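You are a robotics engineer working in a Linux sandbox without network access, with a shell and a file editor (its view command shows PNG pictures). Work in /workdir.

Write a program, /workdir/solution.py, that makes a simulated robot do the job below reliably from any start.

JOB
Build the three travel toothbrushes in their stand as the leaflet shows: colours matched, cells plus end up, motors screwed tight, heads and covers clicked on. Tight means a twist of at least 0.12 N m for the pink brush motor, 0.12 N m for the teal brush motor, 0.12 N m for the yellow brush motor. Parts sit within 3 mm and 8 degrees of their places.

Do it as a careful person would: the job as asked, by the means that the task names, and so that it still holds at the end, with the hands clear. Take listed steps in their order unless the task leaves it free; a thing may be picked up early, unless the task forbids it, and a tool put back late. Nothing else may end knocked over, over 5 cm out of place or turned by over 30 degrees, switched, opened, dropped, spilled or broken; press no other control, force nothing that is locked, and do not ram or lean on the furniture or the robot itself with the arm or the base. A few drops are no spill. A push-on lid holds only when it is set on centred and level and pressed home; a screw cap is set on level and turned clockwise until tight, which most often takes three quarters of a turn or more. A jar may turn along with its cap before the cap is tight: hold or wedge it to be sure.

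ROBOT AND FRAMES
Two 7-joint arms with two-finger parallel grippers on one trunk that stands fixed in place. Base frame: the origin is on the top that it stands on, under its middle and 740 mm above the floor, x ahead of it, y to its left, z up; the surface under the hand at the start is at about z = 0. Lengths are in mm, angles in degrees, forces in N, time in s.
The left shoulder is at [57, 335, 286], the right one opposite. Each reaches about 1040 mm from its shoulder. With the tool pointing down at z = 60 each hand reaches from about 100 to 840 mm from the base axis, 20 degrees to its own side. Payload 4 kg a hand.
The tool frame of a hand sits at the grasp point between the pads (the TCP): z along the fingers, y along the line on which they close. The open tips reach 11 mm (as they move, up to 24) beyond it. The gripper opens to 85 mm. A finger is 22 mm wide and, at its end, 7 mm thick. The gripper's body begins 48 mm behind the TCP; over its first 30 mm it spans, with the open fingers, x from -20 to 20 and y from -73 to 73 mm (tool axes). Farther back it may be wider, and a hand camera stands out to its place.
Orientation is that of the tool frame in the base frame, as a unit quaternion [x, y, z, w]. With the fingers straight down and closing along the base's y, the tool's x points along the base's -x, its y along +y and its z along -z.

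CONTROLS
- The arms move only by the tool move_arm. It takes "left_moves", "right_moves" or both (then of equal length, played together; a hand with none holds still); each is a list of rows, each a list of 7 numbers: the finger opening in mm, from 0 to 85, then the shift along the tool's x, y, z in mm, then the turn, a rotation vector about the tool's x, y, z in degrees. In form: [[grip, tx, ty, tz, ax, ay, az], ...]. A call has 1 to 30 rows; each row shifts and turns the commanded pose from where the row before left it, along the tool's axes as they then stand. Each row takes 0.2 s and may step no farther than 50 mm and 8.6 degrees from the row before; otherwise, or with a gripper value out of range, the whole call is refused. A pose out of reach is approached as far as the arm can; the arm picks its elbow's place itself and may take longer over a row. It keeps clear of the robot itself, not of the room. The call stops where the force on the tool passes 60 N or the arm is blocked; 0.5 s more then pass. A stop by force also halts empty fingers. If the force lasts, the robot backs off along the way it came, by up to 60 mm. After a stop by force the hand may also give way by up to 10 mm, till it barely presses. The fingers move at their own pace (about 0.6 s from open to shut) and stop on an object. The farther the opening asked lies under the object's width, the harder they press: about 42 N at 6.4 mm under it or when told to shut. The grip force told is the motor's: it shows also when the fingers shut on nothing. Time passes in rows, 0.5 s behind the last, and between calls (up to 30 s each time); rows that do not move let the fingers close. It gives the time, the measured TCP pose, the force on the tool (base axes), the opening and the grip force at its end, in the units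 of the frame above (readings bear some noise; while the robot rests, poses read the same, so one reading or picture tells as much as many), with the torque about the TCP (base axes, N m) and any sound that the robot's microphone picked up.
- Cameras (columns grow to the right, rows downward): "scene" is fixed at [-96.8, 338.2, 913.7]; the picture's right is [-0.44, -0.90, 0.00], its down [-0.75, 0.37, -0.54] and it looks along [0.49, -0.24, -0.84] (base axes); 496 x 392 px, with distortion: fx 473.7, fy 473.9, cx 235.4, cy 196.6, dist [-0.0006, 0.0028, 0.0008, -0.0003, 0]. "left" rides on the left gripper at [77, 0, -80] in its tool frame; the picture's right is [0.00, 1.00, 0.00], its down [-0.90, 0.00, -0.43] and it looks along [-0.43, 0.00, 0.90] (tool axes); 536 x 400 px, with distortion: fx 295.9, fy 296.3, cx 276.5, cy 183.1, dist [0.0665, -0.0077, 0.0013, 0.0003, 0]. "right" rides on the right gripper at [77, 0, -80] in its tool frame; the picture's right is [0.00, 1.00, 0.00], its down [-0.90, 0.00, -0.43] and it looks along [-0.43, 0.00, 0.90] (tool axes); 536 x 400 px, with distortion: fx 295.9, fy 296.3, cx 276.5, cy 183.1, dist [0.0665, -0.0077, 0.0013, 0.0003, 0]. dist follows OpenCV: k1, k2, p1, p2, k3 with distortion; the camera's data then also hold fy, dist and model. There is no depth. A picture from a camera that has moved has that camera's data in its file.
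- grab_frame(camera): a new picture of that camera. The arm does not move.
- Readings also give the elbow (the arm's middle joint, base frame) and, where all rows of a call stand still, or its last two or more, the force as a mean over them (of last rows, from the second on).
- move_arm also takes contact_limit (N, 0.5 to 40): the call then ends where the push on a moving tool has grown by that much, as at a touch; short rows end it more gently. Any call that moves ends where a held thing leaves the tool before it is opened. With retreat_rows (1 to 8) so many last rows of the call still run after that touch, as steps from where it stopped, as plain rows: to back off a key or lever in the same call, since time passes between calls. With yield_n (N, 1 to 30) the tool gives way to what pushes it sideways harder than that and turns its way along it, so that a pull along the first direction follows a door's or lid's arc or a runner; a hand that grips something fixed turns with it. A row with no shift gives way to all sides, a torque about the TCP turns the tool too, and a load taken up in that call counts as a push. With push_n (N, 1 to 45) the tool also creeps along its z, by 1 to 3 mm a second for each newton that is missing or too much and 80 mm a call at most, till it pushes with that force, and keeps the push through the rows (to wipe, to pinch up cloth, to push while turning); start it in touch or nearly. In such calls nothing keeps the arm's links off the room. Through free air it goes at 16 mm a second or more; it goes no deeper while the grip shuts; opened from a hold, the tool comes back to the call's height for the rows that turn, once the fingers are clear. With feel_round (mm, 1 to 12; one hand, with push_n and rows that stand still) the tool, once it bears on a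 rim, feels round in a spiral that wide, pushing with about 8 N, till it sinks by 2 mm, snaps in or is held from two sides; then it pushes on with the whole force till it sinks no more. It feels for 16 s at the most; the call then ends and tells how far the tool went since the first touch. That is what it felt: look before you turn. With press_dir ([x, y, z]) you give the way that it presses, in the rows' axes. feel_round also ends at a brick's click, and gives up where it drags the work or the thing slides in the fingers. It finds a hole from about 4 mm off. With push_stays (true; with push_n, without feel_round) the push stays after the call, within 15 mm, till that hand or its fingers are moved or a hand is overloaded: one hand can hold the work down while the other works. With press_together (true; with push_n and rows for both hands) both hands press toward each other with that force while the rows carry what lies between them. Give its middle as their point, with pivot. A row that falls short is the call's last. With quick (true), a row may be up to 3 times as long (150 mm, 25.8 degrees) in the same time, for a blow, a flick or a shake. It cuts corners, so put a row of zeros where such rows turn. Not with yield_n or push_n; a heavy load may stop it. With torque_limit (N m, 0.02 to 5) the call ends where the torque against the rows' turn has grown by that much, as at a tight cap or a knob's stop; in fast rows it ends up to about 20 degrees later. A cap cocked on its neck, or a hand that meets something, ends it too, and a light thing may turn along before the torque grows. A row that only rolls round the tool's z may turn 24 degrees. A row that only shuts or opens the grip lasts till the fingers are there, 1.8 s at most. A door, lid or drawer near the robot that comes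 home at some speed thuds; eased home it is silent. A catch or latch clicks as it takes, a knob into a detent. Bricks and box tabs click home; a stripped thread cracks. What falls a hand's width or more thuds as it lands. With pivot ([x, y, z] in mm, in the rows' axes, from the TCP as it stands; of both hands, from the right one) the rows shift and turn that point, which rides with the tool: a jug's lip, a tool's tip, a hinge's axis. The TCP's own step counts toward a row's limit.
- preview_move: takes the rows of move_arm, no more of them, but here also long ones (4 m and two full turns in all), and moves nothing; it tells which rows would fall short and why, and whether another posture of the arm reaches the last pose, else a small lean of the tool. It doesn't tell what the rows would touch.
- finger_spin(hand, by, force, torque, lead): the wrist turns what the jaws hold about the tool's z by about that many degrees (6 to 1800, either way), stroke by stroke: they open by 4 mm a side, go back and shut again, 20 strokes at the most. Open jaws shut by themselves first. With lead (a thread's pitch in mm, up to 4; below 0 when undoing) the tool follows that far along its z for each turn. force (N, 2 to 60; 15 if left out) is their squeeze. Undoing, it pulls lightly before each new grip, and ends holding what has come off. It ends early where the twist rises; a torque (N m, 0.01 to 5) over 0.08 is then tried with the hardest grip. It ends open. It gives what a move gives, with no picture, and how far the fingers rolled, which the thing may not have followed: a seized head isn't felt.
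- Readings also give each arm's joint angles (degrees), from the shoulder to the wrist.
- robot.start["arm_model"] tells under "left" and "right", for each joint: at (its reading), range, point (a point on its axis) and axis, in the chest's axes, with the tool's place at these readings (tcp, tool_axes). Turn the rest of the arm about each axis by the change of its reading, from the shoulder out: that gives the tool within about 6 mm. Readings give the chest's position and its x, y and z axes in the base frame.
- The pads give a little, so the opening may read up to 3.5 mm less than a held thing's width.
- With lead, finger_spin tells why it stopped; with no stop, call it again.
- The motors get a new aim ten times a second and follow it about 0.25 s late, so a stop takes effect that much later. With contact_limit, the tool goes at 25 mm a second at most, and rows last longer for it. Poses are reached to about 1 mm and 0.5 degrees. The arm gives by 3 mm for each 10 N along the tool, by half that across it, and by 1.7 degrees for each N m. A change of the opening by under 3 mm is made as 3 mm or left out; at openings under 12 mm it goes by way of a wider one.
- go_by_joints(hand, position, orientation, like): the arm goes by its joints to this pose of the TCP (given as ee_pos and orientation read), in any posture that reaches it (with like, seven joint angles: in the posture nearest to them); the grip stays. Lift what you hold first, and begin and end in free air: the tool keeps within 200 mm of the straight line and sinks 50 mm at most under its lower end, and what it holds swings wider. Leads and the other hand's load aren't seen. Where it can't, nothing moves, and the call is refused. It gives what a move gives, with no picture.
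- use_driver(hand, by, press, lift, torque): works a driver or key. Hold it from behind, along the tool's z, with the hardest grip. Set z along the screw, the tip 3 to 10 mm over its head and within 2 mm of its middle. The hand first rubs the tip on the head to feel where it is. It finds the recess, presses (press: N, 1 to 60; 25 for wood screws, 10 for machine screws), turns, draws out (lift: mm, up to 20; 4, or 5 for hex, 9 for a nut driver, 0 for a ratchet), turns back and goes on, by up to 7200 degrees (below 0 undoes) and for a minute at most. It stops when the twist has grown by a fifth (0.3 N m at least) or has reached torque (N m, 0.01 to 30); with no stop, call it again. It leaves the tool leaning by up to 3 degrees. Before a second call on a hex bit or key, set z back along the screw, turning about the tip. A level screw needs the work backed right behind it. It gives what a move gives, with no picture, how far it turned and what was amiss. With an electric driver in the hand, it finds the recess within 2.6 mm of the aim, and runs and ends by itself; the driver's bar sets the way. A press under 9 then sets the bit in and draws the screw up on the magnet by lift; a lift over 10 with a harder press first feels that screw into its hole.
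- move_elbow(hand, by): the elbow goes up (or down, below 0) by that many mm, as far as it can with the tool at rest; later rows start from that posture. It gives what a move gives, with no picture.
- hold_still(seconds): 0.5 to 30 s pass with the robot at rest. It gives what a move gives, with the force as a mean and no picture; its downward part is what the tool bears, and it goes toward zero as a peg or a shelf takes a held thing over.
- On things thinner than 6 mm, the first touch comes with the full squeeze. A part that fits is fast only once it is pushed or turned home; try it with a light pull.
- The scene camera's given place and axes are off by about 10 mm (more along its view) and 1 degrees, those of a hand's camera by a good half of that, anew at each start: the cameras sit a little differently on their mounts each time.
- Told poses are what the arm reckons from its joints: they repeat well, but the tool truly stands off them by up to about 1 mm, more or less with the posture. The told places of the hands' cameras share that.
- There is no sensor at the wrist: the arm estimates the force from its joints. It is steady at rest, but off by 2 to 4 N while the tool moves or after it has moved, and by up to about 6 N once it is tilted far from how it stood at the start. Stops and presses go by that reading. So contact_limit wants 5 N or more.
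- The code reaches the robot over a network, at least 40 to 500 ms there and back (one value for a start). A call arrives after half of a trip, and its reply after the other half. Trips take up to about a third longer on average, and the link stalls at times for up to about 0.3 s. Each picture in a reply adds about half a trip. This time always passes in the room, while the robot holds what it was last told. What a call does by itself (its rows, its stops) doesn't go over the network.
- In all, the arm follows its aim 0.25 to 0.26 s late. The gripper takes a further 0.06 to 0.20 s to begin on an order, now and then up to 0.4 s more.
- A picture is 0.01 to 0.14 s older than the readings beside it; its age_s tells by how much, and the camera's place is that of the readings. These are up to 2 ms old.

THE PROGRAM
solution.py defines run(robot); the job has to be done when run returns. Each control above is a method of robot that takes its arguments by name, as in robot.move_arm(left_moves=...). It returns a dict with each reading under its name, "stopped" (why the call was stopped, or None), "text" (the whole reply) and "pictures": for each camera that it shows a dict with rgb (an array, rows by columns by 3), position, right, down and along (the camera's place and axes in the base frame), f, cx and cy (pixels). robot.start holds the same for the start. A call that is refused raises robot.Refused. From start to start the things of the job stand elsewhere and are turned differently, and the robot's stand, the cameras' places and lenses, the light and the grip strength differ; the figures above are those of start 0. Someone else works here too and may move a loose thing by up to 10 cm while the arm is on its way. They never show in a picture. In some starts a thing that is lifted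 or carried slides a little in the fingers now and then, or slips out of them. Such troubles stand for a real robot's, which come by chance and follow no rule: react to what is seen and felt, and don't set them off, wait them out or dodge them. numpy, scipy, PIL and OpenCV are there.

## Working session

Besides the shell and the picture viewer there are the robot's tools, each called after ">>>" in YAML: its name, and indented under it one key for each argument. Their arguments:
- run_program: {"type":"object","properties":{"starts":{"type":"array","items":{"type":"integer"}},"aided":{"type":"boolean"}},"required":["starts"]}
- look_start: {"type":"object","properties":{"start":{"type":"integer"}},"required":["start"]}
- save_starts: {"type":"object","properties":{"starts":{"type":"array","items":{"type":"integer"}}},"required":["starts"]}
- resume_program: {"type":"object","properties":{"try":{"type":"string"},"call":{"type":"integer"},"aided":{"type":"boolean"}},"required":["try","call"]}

Start 0 reads:
t: 0.0
left_ee_pos: [473.7, 268.0, 300.1]
left_orientation: [-0.002, 1.0, 0.0, 0.0]
left_contact_force: [0.0, 0.0, 0.0]
left_moment: [0.0, 0.0, 0.0]
left_grip_width: 85.2
left_gripper_force: 0.0
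left_joint angles: [-32.4, 27.6, -63.3, 87.7, 24.9, 80.0, 147.3]
left_elbow: [215.1, 439.1, 661.1]
right_ee_pos: [434.9, -149.9, 333.0]
right_orientation: [0.0, 1.0, 0.0, 0.0]
right_contact_force: [0.0, 0.0, 0.0]
right_moment: [0.0, 0.0, 0.0]
right_grip_width: 85.2
right_gripper_force: 0.1
right_joint angles: [-3.2, 18.8, -40.5, 83.7, 12.3, 82.0, 142.6]
right_elbow: [192.0, -343.8, 685.1]
chest position: [-0.2, -0.1, 285.8]
chest axes: [[1.0, 0.0004, 0.0], [-0.0004, 1.0, 0.0], [0.0, 0.0, 1.0]]
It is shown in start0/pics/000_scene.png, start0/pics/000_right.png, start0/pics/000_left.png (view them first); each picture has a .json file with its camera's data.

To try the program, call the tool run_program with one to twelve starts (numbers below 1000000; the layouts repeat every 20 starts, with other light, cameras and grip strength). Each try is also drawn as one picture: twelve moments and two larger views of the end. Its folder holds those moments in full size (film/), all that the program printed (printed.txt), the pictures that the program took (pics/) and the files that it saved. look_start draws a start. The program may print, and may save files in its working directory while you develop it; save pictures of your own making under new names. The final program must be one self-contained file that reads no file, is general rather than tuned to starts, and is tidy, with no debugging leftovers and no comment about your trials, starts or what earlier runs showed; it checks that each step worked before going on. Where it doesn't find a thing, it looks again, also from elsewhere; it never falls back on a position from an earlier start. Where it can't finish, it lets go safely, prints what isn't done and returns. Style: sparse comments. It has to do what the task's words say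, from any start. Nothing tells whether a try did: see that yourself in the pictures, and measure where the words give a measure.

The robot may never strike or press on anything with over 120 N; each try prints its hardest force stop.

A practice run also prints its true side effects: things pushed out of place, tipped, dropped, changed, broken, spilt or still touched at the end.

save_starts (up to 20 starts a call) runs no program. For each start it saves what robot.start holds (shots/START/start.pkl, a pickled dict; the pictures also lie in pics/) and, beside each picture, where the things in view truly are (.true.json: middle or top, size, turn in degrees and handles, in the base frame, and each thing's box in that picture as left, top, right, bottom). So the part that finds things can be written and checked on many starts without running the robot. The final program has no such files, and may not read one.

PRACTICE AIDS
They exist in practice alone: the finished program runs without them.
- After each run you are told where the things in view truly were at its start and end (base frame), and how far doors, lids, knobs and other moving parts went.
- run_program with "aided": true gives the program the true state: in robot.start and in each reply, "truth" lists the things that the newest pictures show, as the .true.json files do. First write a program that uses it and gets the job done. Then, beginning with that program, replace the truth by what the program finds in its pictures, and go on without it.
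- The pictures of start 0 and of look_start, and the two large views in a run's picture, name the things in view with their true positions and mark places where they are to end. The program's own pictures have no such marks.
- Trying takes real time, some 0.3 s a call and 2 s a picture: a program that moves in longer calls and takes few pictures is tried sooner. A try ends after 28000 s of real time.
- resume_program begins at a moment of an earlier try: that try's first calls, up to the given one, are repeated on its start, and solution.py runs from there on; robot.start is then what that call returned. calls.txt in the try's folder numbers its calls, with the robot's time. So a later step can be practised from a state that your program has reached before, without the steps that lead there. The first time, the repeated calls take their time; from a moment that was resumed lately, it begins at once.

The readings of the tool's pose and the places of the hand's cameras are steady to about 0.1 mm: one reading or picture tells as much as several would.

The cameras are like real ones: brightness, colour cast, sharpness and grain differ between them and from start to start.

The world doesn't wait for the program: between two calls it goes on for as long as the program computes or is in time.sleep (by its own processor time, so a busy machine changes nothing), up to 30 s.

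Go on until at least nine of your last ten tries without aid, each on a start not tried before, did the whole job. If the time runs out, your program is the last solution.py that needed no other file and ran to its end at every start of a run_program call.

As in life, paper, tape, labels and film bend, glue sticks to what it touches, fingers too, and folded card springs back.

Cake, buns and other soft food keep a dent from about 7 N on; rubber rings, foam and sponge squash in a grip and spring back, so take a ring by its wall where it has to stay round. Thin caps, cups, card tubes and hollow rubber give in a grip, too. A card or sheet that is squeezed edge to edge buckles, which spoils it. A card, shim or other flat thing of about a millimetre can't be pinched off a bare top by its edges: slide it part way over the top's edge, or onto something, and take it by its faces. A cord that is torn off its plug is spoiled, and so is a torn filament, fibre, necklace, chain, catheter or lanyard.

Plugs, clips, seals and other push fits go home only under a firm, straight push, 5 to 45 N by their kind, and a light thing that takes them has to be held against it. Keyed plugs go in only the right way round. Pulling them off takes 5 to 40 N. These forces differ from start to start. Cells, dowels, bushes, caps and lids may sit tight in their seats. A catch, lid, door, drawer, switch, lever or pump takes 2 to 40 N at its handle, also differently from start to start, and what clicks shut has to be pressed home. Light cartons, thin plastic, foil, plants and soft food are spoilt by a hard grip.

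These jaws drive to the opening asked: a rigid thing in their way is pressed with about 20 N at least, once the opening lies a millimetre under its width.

```bash
cd /workdir; ls -laR . | head -50; cat start0/pics/*.json; nproc; python3 -c "import cv2, scipy, numpy; print(cv2.__version__, scipy.__version__, numpy.__version__)"
```

```text
.:
total 16
drwxr-xr-x  4 agent agent 4096 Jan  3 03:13 .
drwxr-xr-x 22 root  root  4096 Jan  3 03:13 ..
drwxr-xr-x  2 agent agent 4096 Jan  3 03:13 pics
drwxr-xr-x  3 agent agent 4096 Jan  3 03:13 start0

./pics:
total 8
drwxr-xr-x 2 agent agent 4096 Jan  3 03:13 .
drwxr-xr-x 4 agent agent 4096 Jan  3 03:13 ..

./start0:
total 12
drwxr-xr-x 3 agent agent 4096 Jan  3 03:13 .
drwxr-xr-x 4 agent agent 4096 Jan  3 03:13 ..
drwxr-xr-x 2 agent agent 4096 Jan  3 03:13 pics

./start0/pics:
total 848
drwxr-xr-x 2 agent agent   4096 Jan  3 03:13 .
drwxr-xr-x 3 agent agent   4096 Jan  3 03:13 ..
-rw-r--r-- 1 agent agent    269 Jan  1  1970 000_left.json
-rw-r--r-- 1 agent agent 245529 Jan  1  1970 000_left.png
-rw-r--r-- 1 agent agent    270 Jan  1  1970 000_right.json
-rw-r--r-- 1 agent agent 320521 Jan  1  1970 000_right.png
-rw-r--r-- 1 agent agent    273 Jan  1  1970 000_scene.json
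-rw-r--r-- 1 agent agent 277061 Jan  1  1970 000_scene.png
{"position": [397.6, 267.7, 380.4], "right": [-0.0018, 1.0, 0.0016], "down": [0.9028, 0.001, 0.4299], "along": [0.4299, 0.0023, -0.9028], "f": 295.9, "cx": 276.5, "cy": 183.1, "fy": 296.3, "dist": [0.0665, -0.0077, 0.0013, 0.0003, 0], "model": "radial", "age_s": 0.032}{"position": [357.3, -148.8, 413.9], "right": [0.0007, 1.0, 0.0002], "down": [0.903, -0.0007, 0.4297], "along": [0.4297, -0.0002, -0.903], "f": 295.9, "cx": 276.5, "cy": 183.1, "fy": 296.3, "dist": [0.0665, -0.0077, 0.0013, 0.0003, 0], "model": "radial", "age_s": 0.033}{"position": [-96.8, 338.2, 913.7], "right": [-0.4399, -0.898, 0.0], "down": [-0.7537, 0.3692, -0.5438], "along": [0.4883, -0.2392, -0.8392], "f": 473.7, "cx": 235.4, "cy": 196.6, "fy": 473.9, "dist": [-0.0006, 0.0028, 0.0008, -0.0003, 0], "model": "radial", "age_s": 0.04}2
4.12.0 1.16.1 2.3.5
```

View /workdir/start0/pics/000_scene.png

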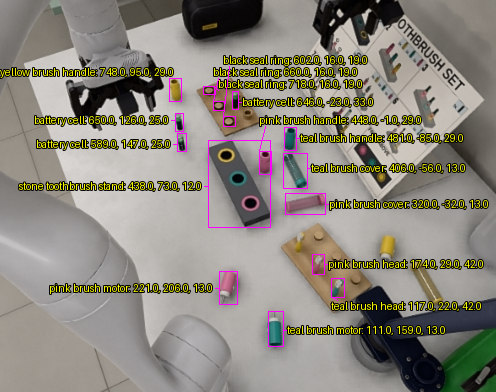

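View /workdir/start0/pics/000_right.png

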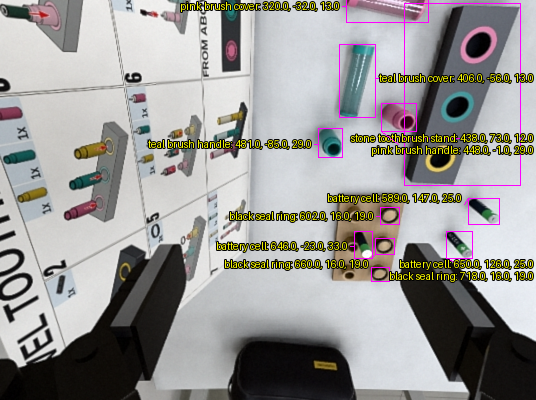

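View /workdir/start0/pics/000_left.png

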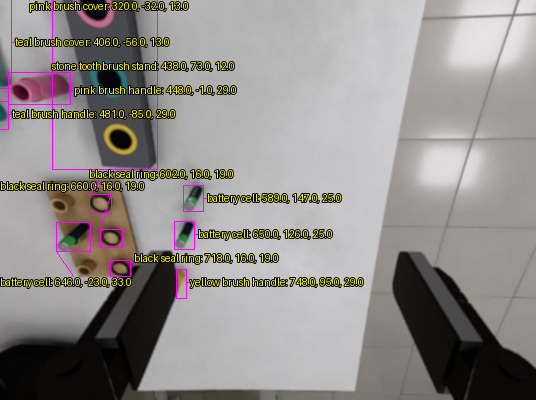

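>>> save_starts:
  starts: [0,1,2,3,4,5,6,7,8,9,10,11,12,13,14,15,16,17,18,19]

```text
shots/0: start.pkl, pics/000_scene.true.json, pics/000_right.true.json, pics/000_left.true.json
shots/1: start.pkl, pics/000_scene.true.json, pics/000_right.true.json, pics/000_left.true.json
shots/2: start.pkl, pics/000_scene.true.json, pics/000_right.true.json, pics/000_left.true.json
shots/3: start.pkl, pics/000_scene.true.json, pics/000_right.true.json, pics/000_left.true.json
shots/4: start.pkl, pics/000_scene.true.json, pics/000_right.true.json, pics/000_left.true.json
shots/5: start.pkl, pics/000_scene.true.json, pics/000_right.true.json, pics/000_left.true.json
shots/6: start.pkl, pics/000_scene.true.json, pics/000_right.true.json, pics/000_left.true.json
shots/7: start.pkl, pics/000_scene.true.json, pics/000_right.true.json, pics/000_left.true.json
shots/8: start.pkl, pics/000_scene.true.json, pics/000_right.true.json, pics/000_left.true.json
shots/9: start.pkl, pics/000_scene.true.json, pics/000_right.true.json, pics/000_left.true.json
shots/10: start.pkl, pics/000_scene.true.json, pics/000_right.true.json, pics/000_left.true.json
shots/11: start.pkl, pics/000_scene.true.json, pics/000_right.true.json, pics/000_left.true.json
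shots/12: start.pkl, pics/000_scene.true.json, pics/000_right.true.json, pics/000_left.true.json
shots/13: start.pkl, pics/000_scene.true.json, pics/000_right.true.json, pics/000_left.true.json
shots/14: start.pkl, pics/000_scene.true.json, pics/000_right.true.json, pics/000_left.true.json
shots/15: start.pkl, pics/000_scene.true.json, pics/000_right.true.json, pics/000_left.true.json
shots/16: start.pkl, pics/000_scene.true.json, pics/000_right.true.json, pics/000_left.true.json
shots/17: start.pkl, pics/000_scene.true.json, pics/000_right.true.json, pics/000_left.true.json
shots/18: start.pkl, pics/000_scene.true.json, pics/000_right.true.json, pics/000_left.true.json
shots/19: start.pkl, pics/000_scene.true.json, pics/000_right.true.json, pics/000_left.true.json
```

>>> look_start:
  start: 1

```text
t: 0.0
left_ee_pos: [515.3, 285.5, 245.7]
left_orientation: [0.0, 1.0, 0.001, 0.001]
left_contact_force: [0.0, 0.0, 0.0]
left_moment: [0.0, 0.0, 0.0]
left_grip_width: 85.2
left_gripper_force: 0.1
left_joint angles: [46.3, 34.8, 67.7, 90.3, -32.8, 77.2, -154.7]
left_elbow: [235.9, 159.0, 628.1]
right_ee_pos: [440.1, -133.5, 319.5]
right_orientation: [0.001, 1.0, 0.0, 0.001]
right_contact_force: [0.0, 0.0, 0.0]
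right_moment: [0.0, 0.0, 0.0]
right_grip_width: 85.2
right_gripper_force: 0.0
right_joint angles: [1.6, 20.3, -36.8, 83.7, 12.2, 80.1, 141.1]
right_elbow: [202.0, -332.9, 682.1]
chest position: [-0.1, 0.0, 285.8]
chest axes: [[1.0, -0.0002, 0.0], [0.0002, 1.0, 0.0], [0.0, 0.0, 1.0]]
pictures: runs/002_start1/pics/000_scene.png, runs/002_start1/pics/000_right.png, runs/002_start1/pics/000_left.png
```

```bash
cd /workdir; ls shots/0 shots/0/pics; python3 -c "
import json,pickle
for c in ['scene','left','right']:
    print(c); print(open('shots/0/pics/000_%s.true.json'%c).read())
s=pickle.load(open('shots/0/start.pkl','rb'))
for k,v in s.items():
    if k!='pictures': print(k, v)
print({k:{a:(b if a!='rgb' else b.shape) for a,b in v.items()} for k,v in s['pictures'].items()})
"
```

```text
shots/0:
pics
start.pkl

shots/0/pics:
000_left.json
000_left.png
000_left.true.json
000_right.json
000_right.png
000_right.true.json
000_scene.json
000_scene.png
000_scene.true.json
scene
{"time_s": 0.0, "things": [{"name": "stone toothbrush stand", "centre": [438.0, 73.0, 12.0], "size": [216.0, 60.0, 24.0], "yaw": -4.0, "tilt": 0, "foot_top_z": [0.0, 24.0], "box": [208, 140, 270, 227]}, {"name": "pink brush handle", "centre": [448.0, -1.0, 29.0], "size": [25.0, 25.0, 58.0], "yaw": -146.0, "tilt": 0, "foot_top_z": [0.0, 58.0], "box": [259, 151, 271, 174]}, {"name": "battery cell", "centre": [650.0, 126.0, 25.0], "size": [14.0, 14.0, 50.0], "yaw": -49.0, "tilt": 0, "foot_top_z": [0.0, 50.0], "box": [175, 113, 183, 131]}, {"name": "black seal ring", "centre": [718.0, 16.0, 19.0], "size": [27.0, 27.0, 4.0], "yaw": 180.0, "tilt": 0, "foot_top_z": [17.0, 21.0], "box": [203, 86, 214, 94]}, {"name": "teal brush handle", "centre": [481.0, -85.0, 29.0], "size": [25.0, 25.0, 58.0], "yaw": 86.0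, "tilt": 0, "foot_top_z": [0.0, 58.0], "box": [284, 127, 296, 150]}, {"name": "battery cell", "centre": [646.0, -23.0, 33.0], "size": [14.0, 14.0, 50.0], "yaw": 38.0, "tilt": 0, "foot_top_z": [8.0, 58.0], "box": [232, 91, 238, 109]}, {"name": "black seal ring", "centre": [660.0, 16.0, 19.0], "size": [27.0, 27.0, 4.0], "yaw": 180.0, "tilt": 0, "foot_top_z": [17.0, 21.0], "box": [213, 101, 224, 110]}, {"name": "yellow brush handle", "centre": [748.0, 95.0, 29.0], "size": [25.0, 25.0, 58.0], "yaw": 164.0, "tilt": 0, "foot_top_z": [0.0, 58.0], "box": [169, 78, 181, 101]}, {"name": "battery cell", "centre": [589.0, 147.0, 25.0], "size": [14.0, 14.0, 50.0], "yaw": -99.0, "tilt": 0, "foot_top_z": [0.0, 50.0], "box": [177, 133, 186, 151]}, {"name": "black seal ring", "centre": [602.0, 16.0, 19.0], "size": [27.0, 27.0, 4.0], "yaw": 180.0, "tilt": 0, "foot_top_z": [17.0, 21.0], "box": [223, 116, 235, 126]}, {"name": "pink brush motor", "centre": [221.0, 206.0, 13.0], "size": [26.0, 26.0, 63.0], "yaw": 139.0, "tilt": 90, "foot_top_z": [0.0, 26.0], "box": [219, 271, 237, 304]}, {"name": "pink brush head", "centre": [174.0, 29.0, 42.0], "size": [12.0, 13.0, 68.0], "yaw": -173.0, "tilt": 0, "foot_top_z": [8.0, 76.0], "box": [312, 254, 324, 274]}, {"name": "pink brush cover", "centre": [320.0, -32.0, 13.0], "size": [26.0, 26.0, 84.0], "yaw": 78.0, "tilt": 90, "foot_top_z": [0.0, 26.0], "box": [285, 193, 325, 214]}, {"name": "teal brush motor", "centre": [111.0, 159.0, 13.0], "size": [26.0, 26.0, 63.0], "yaw": -26.0, "tilt": 90, "foot_top_z": [0.0, 26.0], "box": [268, 311, 283, 346]}, {"name": "teal brush head", "centre": [117.0, 22.0, 42.0], "size": [12.0, 13.0, 68.0], "yaw": -173.0, "tilt": 0, "foot_top_z": [8.0, 76.0], "box": [331, 278, 344, 297]}, {"name": "teal brush cover", "centre":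 [406.0, -56.0, 13.0], "size": [26.0, 26.0, 84.0], "yaw": -7.0, "tilt": 90, "foot_top_z": [0.0, 26.0], "box": [283, 153, 307, 188]}]}
left
{"time_s": 0.0, "things": [{"name": "stone toothbrush stand", "centre": [438.0, 73.0, 12.0], "size": [216.0, 60.0, 24.0], "yaw": -4.0, "tilt": 0, "foot_top_z": [0.0, 24.0], "box": [52, -39, 157, 169]}, {"name": "pink brush handle", "centre": [448.0, -1.0, 29.0], "size": [25.0, 25.0, 58.0], "yaw": -146.0, "tilt": 0, "foot_top_z": [0.0, 58.0], "box": [8, 72, 70, 104]}, {"name": "battery cell", "centre": [650.0, 126.0, 25.0], "size": [14.0, 14.0, 50.0], "yaw": -49.0, "tilt": 0, "foot_top_z": [0.0, 50.0], "box": [174, 221, 194, 249]}, {"name": "black seal ring", "centre": [718.0, 16.0, 19.0], "size": [27.0, 27.0, 4.0], "yaw": 180.0, "tilt": 0, "foot_top_z": [17.0, 21.0], "box": [110, 260, 130, 276]}, {"name": "teal brush handle", "centre": [481.0, -85.0, 29.0], "size": [25.0, 25.0, 58.0], "yaw": 86.0, "tilt": 0, "foot_top_z": [0.0, 58.0], "box": [-25, 101, 8, 129]}, {"name": "battery cell", "centre": [646.0, -23.0, 33.0], "size": [14.0, 14.0, 50.0], "yaw": 38.0, "tilt": 0, "foot_top_z": [8.0, 58.0], "box": [56, 222, 90, 251]}, {"name": "black seal ring", "centre": [660.0, 16.0, 19.0], "size": [27.0, 27.0, 4.0], "yaw": 180.0, "tilt": 0, "foot_top_z": [17.0, 21.0], "box": [100, 229, 122, 247]}, {"name": "yellow brush handle", "centre": [748.0, 95.0, 29.0], "size": [25.0, 25.0, 58.0], "yaw": 164.0, "tilt": 0, "foot_top_z": [0.0, 58.0], "box": [176, 269, 186, 298]}, {"name": "battery cell", "centre": [589.0, 147.0, 25.0], "size": [14.0, 14.0, 50.0], "yaw": -99.0, "tilt": 0, "foot_top_z": [0.0, 50.0], "box": [183, 185, 203, 211]}, {"name": "black seal ring", "centre": [602.0, 16.0, 19.0], "size": [27.0, 27.0, 4.0], "yaw": 180.0, "tilt": 0, "foot_top_z":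 [17.0, 21.0], "box": [89, 194, 111, 213]}, {"name": "pink brush motor", "centre": [221.0, 206.0, 13.0], "size": [26.0, 26.0, 63.0], "yaw": 139.0, "tilt": 90, "foot_top_z": [0.0, 26.0]}, {"name": "pink brush head", "centre": [174.0, 29.0, 42.0], "size": [12.0, 13.0, 68.0], "yaw": -173.0, "tilt": 0, "foot_top_z": [8.0, 76.0]}, {"name": "pink brush cover", "centre": [320.0, -32.0, 13.0], "size": [26.0, 26.0, 84.0], "yaw": 78.0, "tilt": 90, "foot_top_z": [0.0, 26.0], "box": [-29, -43, 25, -28]}, {"name": "teal brush motor", "centre": [111.0, 159.0, 13.0], "size": [26.0, 26.0, 63.0], "yaw": -26.0, "tilt": 90, "foot_top_z": [0.0, 26.0]}, {"name": "teal brush head", "centre": [117.0, 22.0, 42.0], "size": [12.0, 13.0, 68.0], "yaw": -173.0, "tilt": 0, "foot_top_z": [8.0, 76.0]}, {"name": "teal brush cover", "centre": [406.0, -56.0, 13.0], "size": [26.0, 26.0, 84.0], "yaw": -7.0, "tilt": 90, "foot_top_z": [0.0, 26.0], "box": [-28, -2, 11, 88]}]}
right
{"time_s": 0.0, "things": [{"name": "stone toothbrush stand", "centre": [438.0, 73.0, 12.0], "size": [216.0, 60.0, 24.0], "yaw": -4.0, "tilt": 0, "foot_top_z": [0.0, 24.0], "box": [404, 3, 520, 185]}, {"name": "pink brush handle", "centre": [448.0, -1.0, 29.0], "size": [25.0, 25.0, 58.0], "yaw": -146.0, "tilt": 0, "foot_top_z": [0.0, 58.0], "box": [381, 103, 416, 131]}, {"name": "battery cell", "centre": [650.0, 126.0, 25.0], "size": [14.0, 14.0, 50.0], "yaw": -49.0, "tilt": 0, "foot_top_z": [0.0, 50.0], "box": [446, 231, 472, 258]}, {"name": "black seal ring", "centre": [718.0, 16.0, 19.0], "size": [27.0, 27.0, 4.0], "yaw": 180.0, "tilt": 0, "foot_top_z": [17.0, 21.0], "box": [371, 267, 389, 281]}, {"name": "teal brush handle", "centre": [481.0, -85.0, 29.0], "size": [25.0, 25.0, 58.0], "yaw": 86.0, "tilt": 0, "foot_top_z": [0.0, 58.0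], "box": [318, 128, 342, 157]}, {"name": "battery cell", "centre": [646.0, -23.0, 33.0], "size": [14.0, 14.0, 50.0], "yaw": 38.0, "tilt": 0, "foot_top_z": [8.0, 58.0], "box": [354, 231, 372, 258]}, {"name": "black seal ring", "centre": [660.0, 16.0, 19.0], "size": [27.0, 27.0, 4.0], "yaw": 180.0, "tilt": 0, "foot_top_z": [17.0, 21.0], "box": [375, 238, 394, 254]}, {"name": "yellow brush handle", "centre": [748.0, 95.0, 29.0], "size": [25.0, 25.0, 58.0], "yaw": 164.0, "tilt": 0, "foot_top_z": [0.0, 58.0]}, {"name": "battery cell", "centre": [589.0, 147.0, 25.0], "size": [14.0, 14.0, 50.0], "yaw": -99.0, "tilt": 0, "foot_top_z": [0.0, 50.0], "box": [468, 198, 499, 224]}, {"name": "black seal ring", "centre": [602.0, 16.0, 19.0], "size": [27.0, 27.0, 4.0], "yaw": 180.0, "tilt": 0, "foot_top_z": [17.0, 21.0], "box": [380, 207, 399, 224]}, {"name": "pink brush motor", "centre": [221.0, 206.0, 13.0], "size": [26.0, 26.0, 63.0], "yaw": 139.0, "tilt": 90, "foot_top_z": [0.0, 26.0]}, {"name": "pink brush head", "centre": [174.0, 29.0, 42.0], "size": [12.0, 13.0, 68.0], "yaw": -173.0, "tilt": 0, "foot_top_z": [8.0, 76.0]}, {"name": "pink brush cover", "centre": [320.0, -32.0, 13.0], "size": [26.0, 26.0, 84.0], "yaw": 78.0, "tilt": 90, "foot_top_z": [0.0, 26.0], "box": [346, -23, 428, 22]}, {"name": "teal brush motor", "centre": [111.0, 159.0, 13.0], "size": [26.0, 26.0, 63.0], "yaw": -26.0, "tilt": 90, "foot_top_z": [0.0, 26.0]}, {"name": "teal brush head", "centre": [117.0, 22.0, 42.0], "size": [12.0, 13.0, 68.0], "yaw": -173.0, "tilt": 0, "foot_top_z": [8.0, 76.0]}, {"name": "teal brush cover", "centre": [406.0, -56.0, 13.0], "size": [26.0, 26.0, 84.0], "yaw": -7.0, "tilt": 90, "foot_top_z": [0.0, 26.0], "box": [339, 44, 375, 117]}]}
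stopped None
text t: 0.0
left_ee_pos: [473.7, 268.0, 300.1]
left_orientation: [-0.002, 1.0, 0.0, 0.0]
left_contact_force: [0.0, 0.0, 0.0]
left_moment: [0.0, 0.0, 0.0]
left_grip_width: 85.2
left_gripper_force: 0.0
left_joint angles: [-32.4, 27.6, -63.3, 87.7, 24.9, 80.0, 147.3]
left_elbow: [215.1, 439.1, 661.1]
right_ee_pos: [434.9, -149.9, 333.0]
right_orientation: [0.0, 1.0, 0.0, 0.0]
right_contact_force: [0.0, 0.0, 0.0]
right_moment: [0.0, 0.0, 0.0]
right_grip_width: 85.2
right_gripper_force: 0.1
right_joint angles: [-3.2, 18.8, -40.5, 83.7, 12.3, 82.0, 142.6]
right_elbow: [192.0, -343.8, 685.1]
chest position: [-0.2, -0.1, 285.8]
chest axes: [[1.0, 0.0004, 0.0], [-0.0004, 1.0, 0.0], [0.0, 0.0, 1.0]]
t 0.0
left_ee_pos [473.7, 268.0, 300.1]
left_orientation [-0.002, 1.0, 0.0, 0.0]
left_contact_force [0.0, 0.0, 0.0]
left_moment [0.0, 0.0, 0.0]
left_grip_width 85.2
left_gripper_force 0.0
left_joint angles [-32.4, 27.6, -63.3, 87.7, 24.9, 80.0, 147.3]
left_elbow [215.1, 439.1, 661.1]
right_ee_pos [434.9, -149.9, 333.0]
right_orientation [0.0, 1.0, 0.0, 0.0]
right_contact_force [0.0, 0.0, 0.0]
right_moment [0.0, 0.0, 0.0]
right_grip_width 85.2
right_gripper_force 0.1
right_joint angles [-3.2, 18.8, -40.5, 83.7, 12.3, 82.0, 142.6]
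right_elbow [192.0, -343.8, 685.1]
chest position [-0.2, -0.1, 285.8]
chest axes [[1.0, 0.0004, 0.0], [-0.0004, 1.0, 0.0], [0.0, 0.0, 1.0]]
arm_model {'left': {'at': [-32.42, 27.58, -63.25, 87.72, 24.88, 80.04, 147.31], 'range': [[-175.0, 175.0], [-126.0, 126.0], [-175.0, 175.0], [2.0, 145.0], [-175.0, 175.0], [-117.0, 117.0], [-175.0, 175.0]], 'point': [[60.0, 330.0, -128.3], [57.1, 334.5, 0.0], [135.9, 392.1, 186.5], [215.4, 439.2, 375.6], [385.8, 323.7, 342.2], [473.7, 267.5, 323.9], [473.7, 267.5, 156.4]], 'axis': [[0.0, 0.0, -1.0], [-0.5362, 0.8441, 0.0], [0.3908, 0.2482, 0.8864], [0.4268, 0.8043, -0.4134], [0.8305, -0.5296, -0.1729], [0.5378, 0.8431, 0.001], [0.0006, 0.0008, -1.0]], 'slides': [False, False, False, False, False, False, False], 'tcp': [473.8, 267.6, 14.4], 'tool_axes': [[-1.0, -0.0026, -0.0006], [-0.0026, 1.0, 0.0008], [0.0006, 0.0008, -1.0]]}, 'right': {'at': [-3.23, 18.85, -40.46, 83.7, 12.26, 81.95, 142.57], 'range': [[-175.0, 175.0], [-126.0, 126.0], [-175.0, 175.0], [2.0, 145.0], [-175.0, 175.0], [-117.0, 117.0], [-175.0, 175.0]], 'point': [[60.0, -330.0, -128.3], [59.7, -335.4, 0.0], [127.2, -345.6, 199.1], [191.4, -344.3, 399.6], [351.7, -213.8, 371.7], [434.8, -150.0, 356.8], [434.8, -150.0, 189.3]], 'axis': [[0.0, 0.0, 1.0], [0.0563, 0.9984, 0.0], [-0.3225, 0.0182, -0.9464], [-0.5703, 0.7942, 0.2096], [-0.7863, -0.6017, 0.1404], [-0.6078, 0.7941, -0.0006], [-0.0001, 0.0007, 1.0]], 'slides': [False, False, False, False, False, False, False], 'tcp': [434.8, -150.1, 47.3], 'tool_axes': [[-1.0, 0.0001, -0.0001], [0.0001, 1.0, -0.0007], [0.0001, -0.0007, -1.0]]}}
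{'scene': {'position': array([-96.8, 338.2, 913.7]), 'right': array([-0.4399, -0.898 ,  0.    ]), 'down': array([-0.7537,  0.3692, -0.5438]), 'along': array([ 0.4883, -0.2392, -0.8392]), 'f': 473.7, 'cx': 235.4, 'cy': 196.6, 'fy': 473.9, 'dist': array([-0.0006,  0.0028,  0.0008, -0.0003,  0.    ]), 'model': 'radial', 'age_s': 0.04, 'rgb': (392, 496, 3)}, 'right': {'position': array([ 357.3, -148.8,  413.9]), 'right': array([7.e-04, 1.e+00, 2.e-04]), 'down': array([ 9.030e-01, -7.000e-04,  4.297e-01]), 'along': array([ 4.297e-01, -2.000e-04, -9.030e-01]), 'f': 295.9, 'cx': 276.5, 'cy': 183.1, 'fy': 296.3, 'dist': array([ 0.0665, -0.0077,  0.0013,  0.0003,  0.    ]), 'model': 'radial', 'age_s': 0.033, 'rgb': (400, 536, 3)}, 'left': {'position': array([397.6, 267.7, 380.4]), 'right': array([-0.0018,  1.    ,  0.0016]), 'down': array([0.9028, 0.001 , 0.4299]), 'along': array([ 0.4299,  0.0023, -0.9028]), 'f': 295.9, 'cx': 276.5, 'cy': 183.1, 'fy': 296.3, 'dist': array([ 0.0665, -0.0077,  0.0013,  0.0003,  0.    ]), 'model': 'radial', 'age_s': 0.032, 'rgb': (400, 536, 3)}}
```

View /workdir/runs/002_start1/pics/000_scene.png

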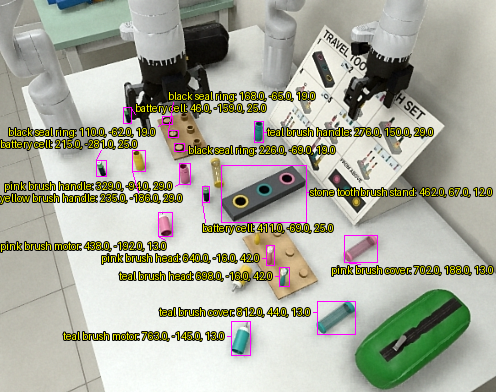

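```bash
cd /workdir; mkdir -p dev view; cat > dev/mont.py <<'E'
import pickle, numpy as np, cv2
for g in range(4):
    ims=[]
    for s in range(g*5+0,g*5+5):
        pass
for g in range(5):
    ims=[]
    for s in range(g*4,g*4+4):
        d=pickle.load(open(f'shots/{s}/start.pkl','rb'))
        im=cv2.resize(d['pictures']['scene']['rgb'][:,:,::-1],None,fx=1.7,fy=1.7,interpolation=cv2.INTER_CUBIC)
        cv2.putText(im,str(s),(5,30),0,1,(0,0,255),2)
        ims.append(im)
        p=d['pictures']['scene']
        print(s,p['position'],p['along'],p['f'],p['rgb'].shape,d['left_ee_pos'],d['right_ee_pos'],d['pictures']['left']['f'],d['pictures']['left']['rgb'].shape, d['chest position'])
    cv2.imwrite(f'view/m{g}.png',np.vstack([np.hstack(ims[:2]),np.hstack(ims[2:])]))
E
python3 dev/mont.py
```

```text
0 [-96.8 338.2 913.7] [ 0.4883 -0.2392 -0.8392] 473.7 (392, 496, 3) [473.7, 268.0, 300.1] [434.9, -149.9, 333.0] 295.9 (400, 536, 3) [-0.2, -0.1, 285.8]
1 [ 996.1 -279.   816. ] [-0.5397  0.275  -0.7957] 413.2 (392, 496, 3) [515.3, 285.5, 245.7] [440.1, -133.5, 319.5] 295.9 (400, 536, 3) [-0.1, 0.0, 285.8]
2 [-110.6  242.8  824.9] [ 0.5674 -0.1928 -0.8005] 481.9 (392, 496, 3) [437.5, 141.9, 251.9] [401.3, -224.3, 341.2] 295.9 (400, 536, 3) [0.0, -0.2, 285.9]
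3 [1131.  -373.   642.7] [-0.7357  0.3227 -0.5955] 521.7 (392, 496, 3) [440.0, 133.0, 332.5] [484.4, -246.0, 320.5] 295.9 (400, 536, 3) [-0.0, 0.1, 285.8]
4 [950.  602.8 638.9] [-0.5854 -0.5526 -0.5932] 516.2 (392, 496, 3) [415.0, 350.8, 310.3] [374.2, -39.9, 313.4] 295.9 (400, 536, 3) [-0.1, -0.1, 285.9]
5 [  61.3 1094.1  869.1] [ 0.1583 -0.7709 -0.617 ] 544.7 (392, 496, 3) [482.1, 250.3, 279.0] [452.7, -81.6, 310.2] 295.9 (400, 536, 3) [0.0, 0.0, 285.8]
6 [1032.2  201.6  769.1] [-0.6458 -0.0594 -0.7612] 438.8 (392, 496, 3) [476.9, 361.9, 282.1] [375.3, -23.8, 328.7] 295.9 (400, 536, 3) [-0.1, -0.2, 285.8]
7 [1076.7  142.8 1286.6] [-0.5181 -0.0958 -0.8499] 442.9 (392, 496, 3) [436.5, 325.1, 327.5] [441.6, -126.7, 260.8] 295.9 (400, 536, 3) [0.0, -0.0, 285.9]
8 [  69.  1003.3  631.1] [ 0.1093 -0.8071 -0.5802] 423.1 (392, 496, 3) [453.6, 503.0, 291.3] [376.5, 6.1, 294.9] 295.9 (400, 536, 3) [0.1, 0.1, 285.8]
9 [1203.9  293.6  711.6] [-0.7764 -0.0845 -0.6246] 449.2 (392, 496, 3) [433.6, 327.9, 319.2] [448.5, -102.6, 296.3] 295.9 (400, 536, 3) [-0.0, -0.0, 285.7]
10 [  75.4 -185.6 1099.1] [ 0.1823  0.1516 -0.9715] 504.1 (392, 496, 3) [436.3, 145.8, 298.9] [484.2, -247.5, 265.8] 295.9 (400, 536, 3) [-0.3, -0.1, 285.8]
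11 [-323.   318.6  752.5] [ 0.6396 -0.2921 -0.711 ] 453.1 (392, 496, 3) [412.6, 203.3, 284.8] [432.9, -155.5, 310.2] 295.9 (400, 536, 3) [-0.1, 0.0, 286.0]
12 [1231.6  247.5  707.2] [-0.7492 -0.1674 -0.6409] 460.4 (392, 496, 3) [467.1, 278.4, 284.6] [372.1, -56.1, 335.2] 295.9 (400, 536, 3) [-0.0, 0.1, 285.8]
13 [1020.8 -603.5  599.3] [-0.702   0.5025 -0.5046] 438.9 (392, 496, 3) [443.4, 121.0, 281.0] [478.6, -258.0, 336.1] 295.9 (400, 536, 3) [0.0, -0.1, 285.9]
14 [990.  406.1 796.3] [-0.6062 -0.2811 -0.744 ] 466.1 (392, 496, 3) [436.6, 324.2, 319.2] [452.0, -84.0, 341.0] 295.9 (400, 536, 3) [0.0, -0.0, 285.9]
15 [  9.1 952.4 665.5] [ 0.2579 -0.7461 -0.6139] 423.6 (392, 496, 3) [433.6, 614.7, 280.4] [374.4, 35.1, 310.2] 295.9 (400, 536, 3) [-0.0, -0.1, 285.7]
16 [1790.9  471.6  979.9] [-0.8174 -0.228  -0.5291] 544.7 (392, 496, 3) [368.9, 274.4, 338.8] [534.7, -97.1, 256.7] 295.9 (400, 536, 3) [0.1, -0.0, 285.8]
17 [-114.1 -386.1  899.6] [ 0.5188  0.2977 -0.8014] 405.1 (392, 496, 3) [537.0, 85.0, 292.8] [433.8, -327.9, 306.4] 295.9 (400, 536, 3) [0.0, 0.0, 285.8]
18 [-291.4  391.2  736.6] [ 0.6253 -0.3326 -0.7059] 431.7 (392, 496, 3) [500.3, 212.8, 298.5] [418.1, -191.8, 272.0] 295.9 (400, 536, 3) [-0.2, -0.1, 285.8]
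19 [1017.8  528.1  688.1] [-0.5993 -0.4725 -0.6462] 527.7 (392, 496, 3) [441.1, 129.1, 313.3] [425.4, -176.0, 269.8] 295.9 (400, 536, 3) [0.1, -0.1, 285.8]
```

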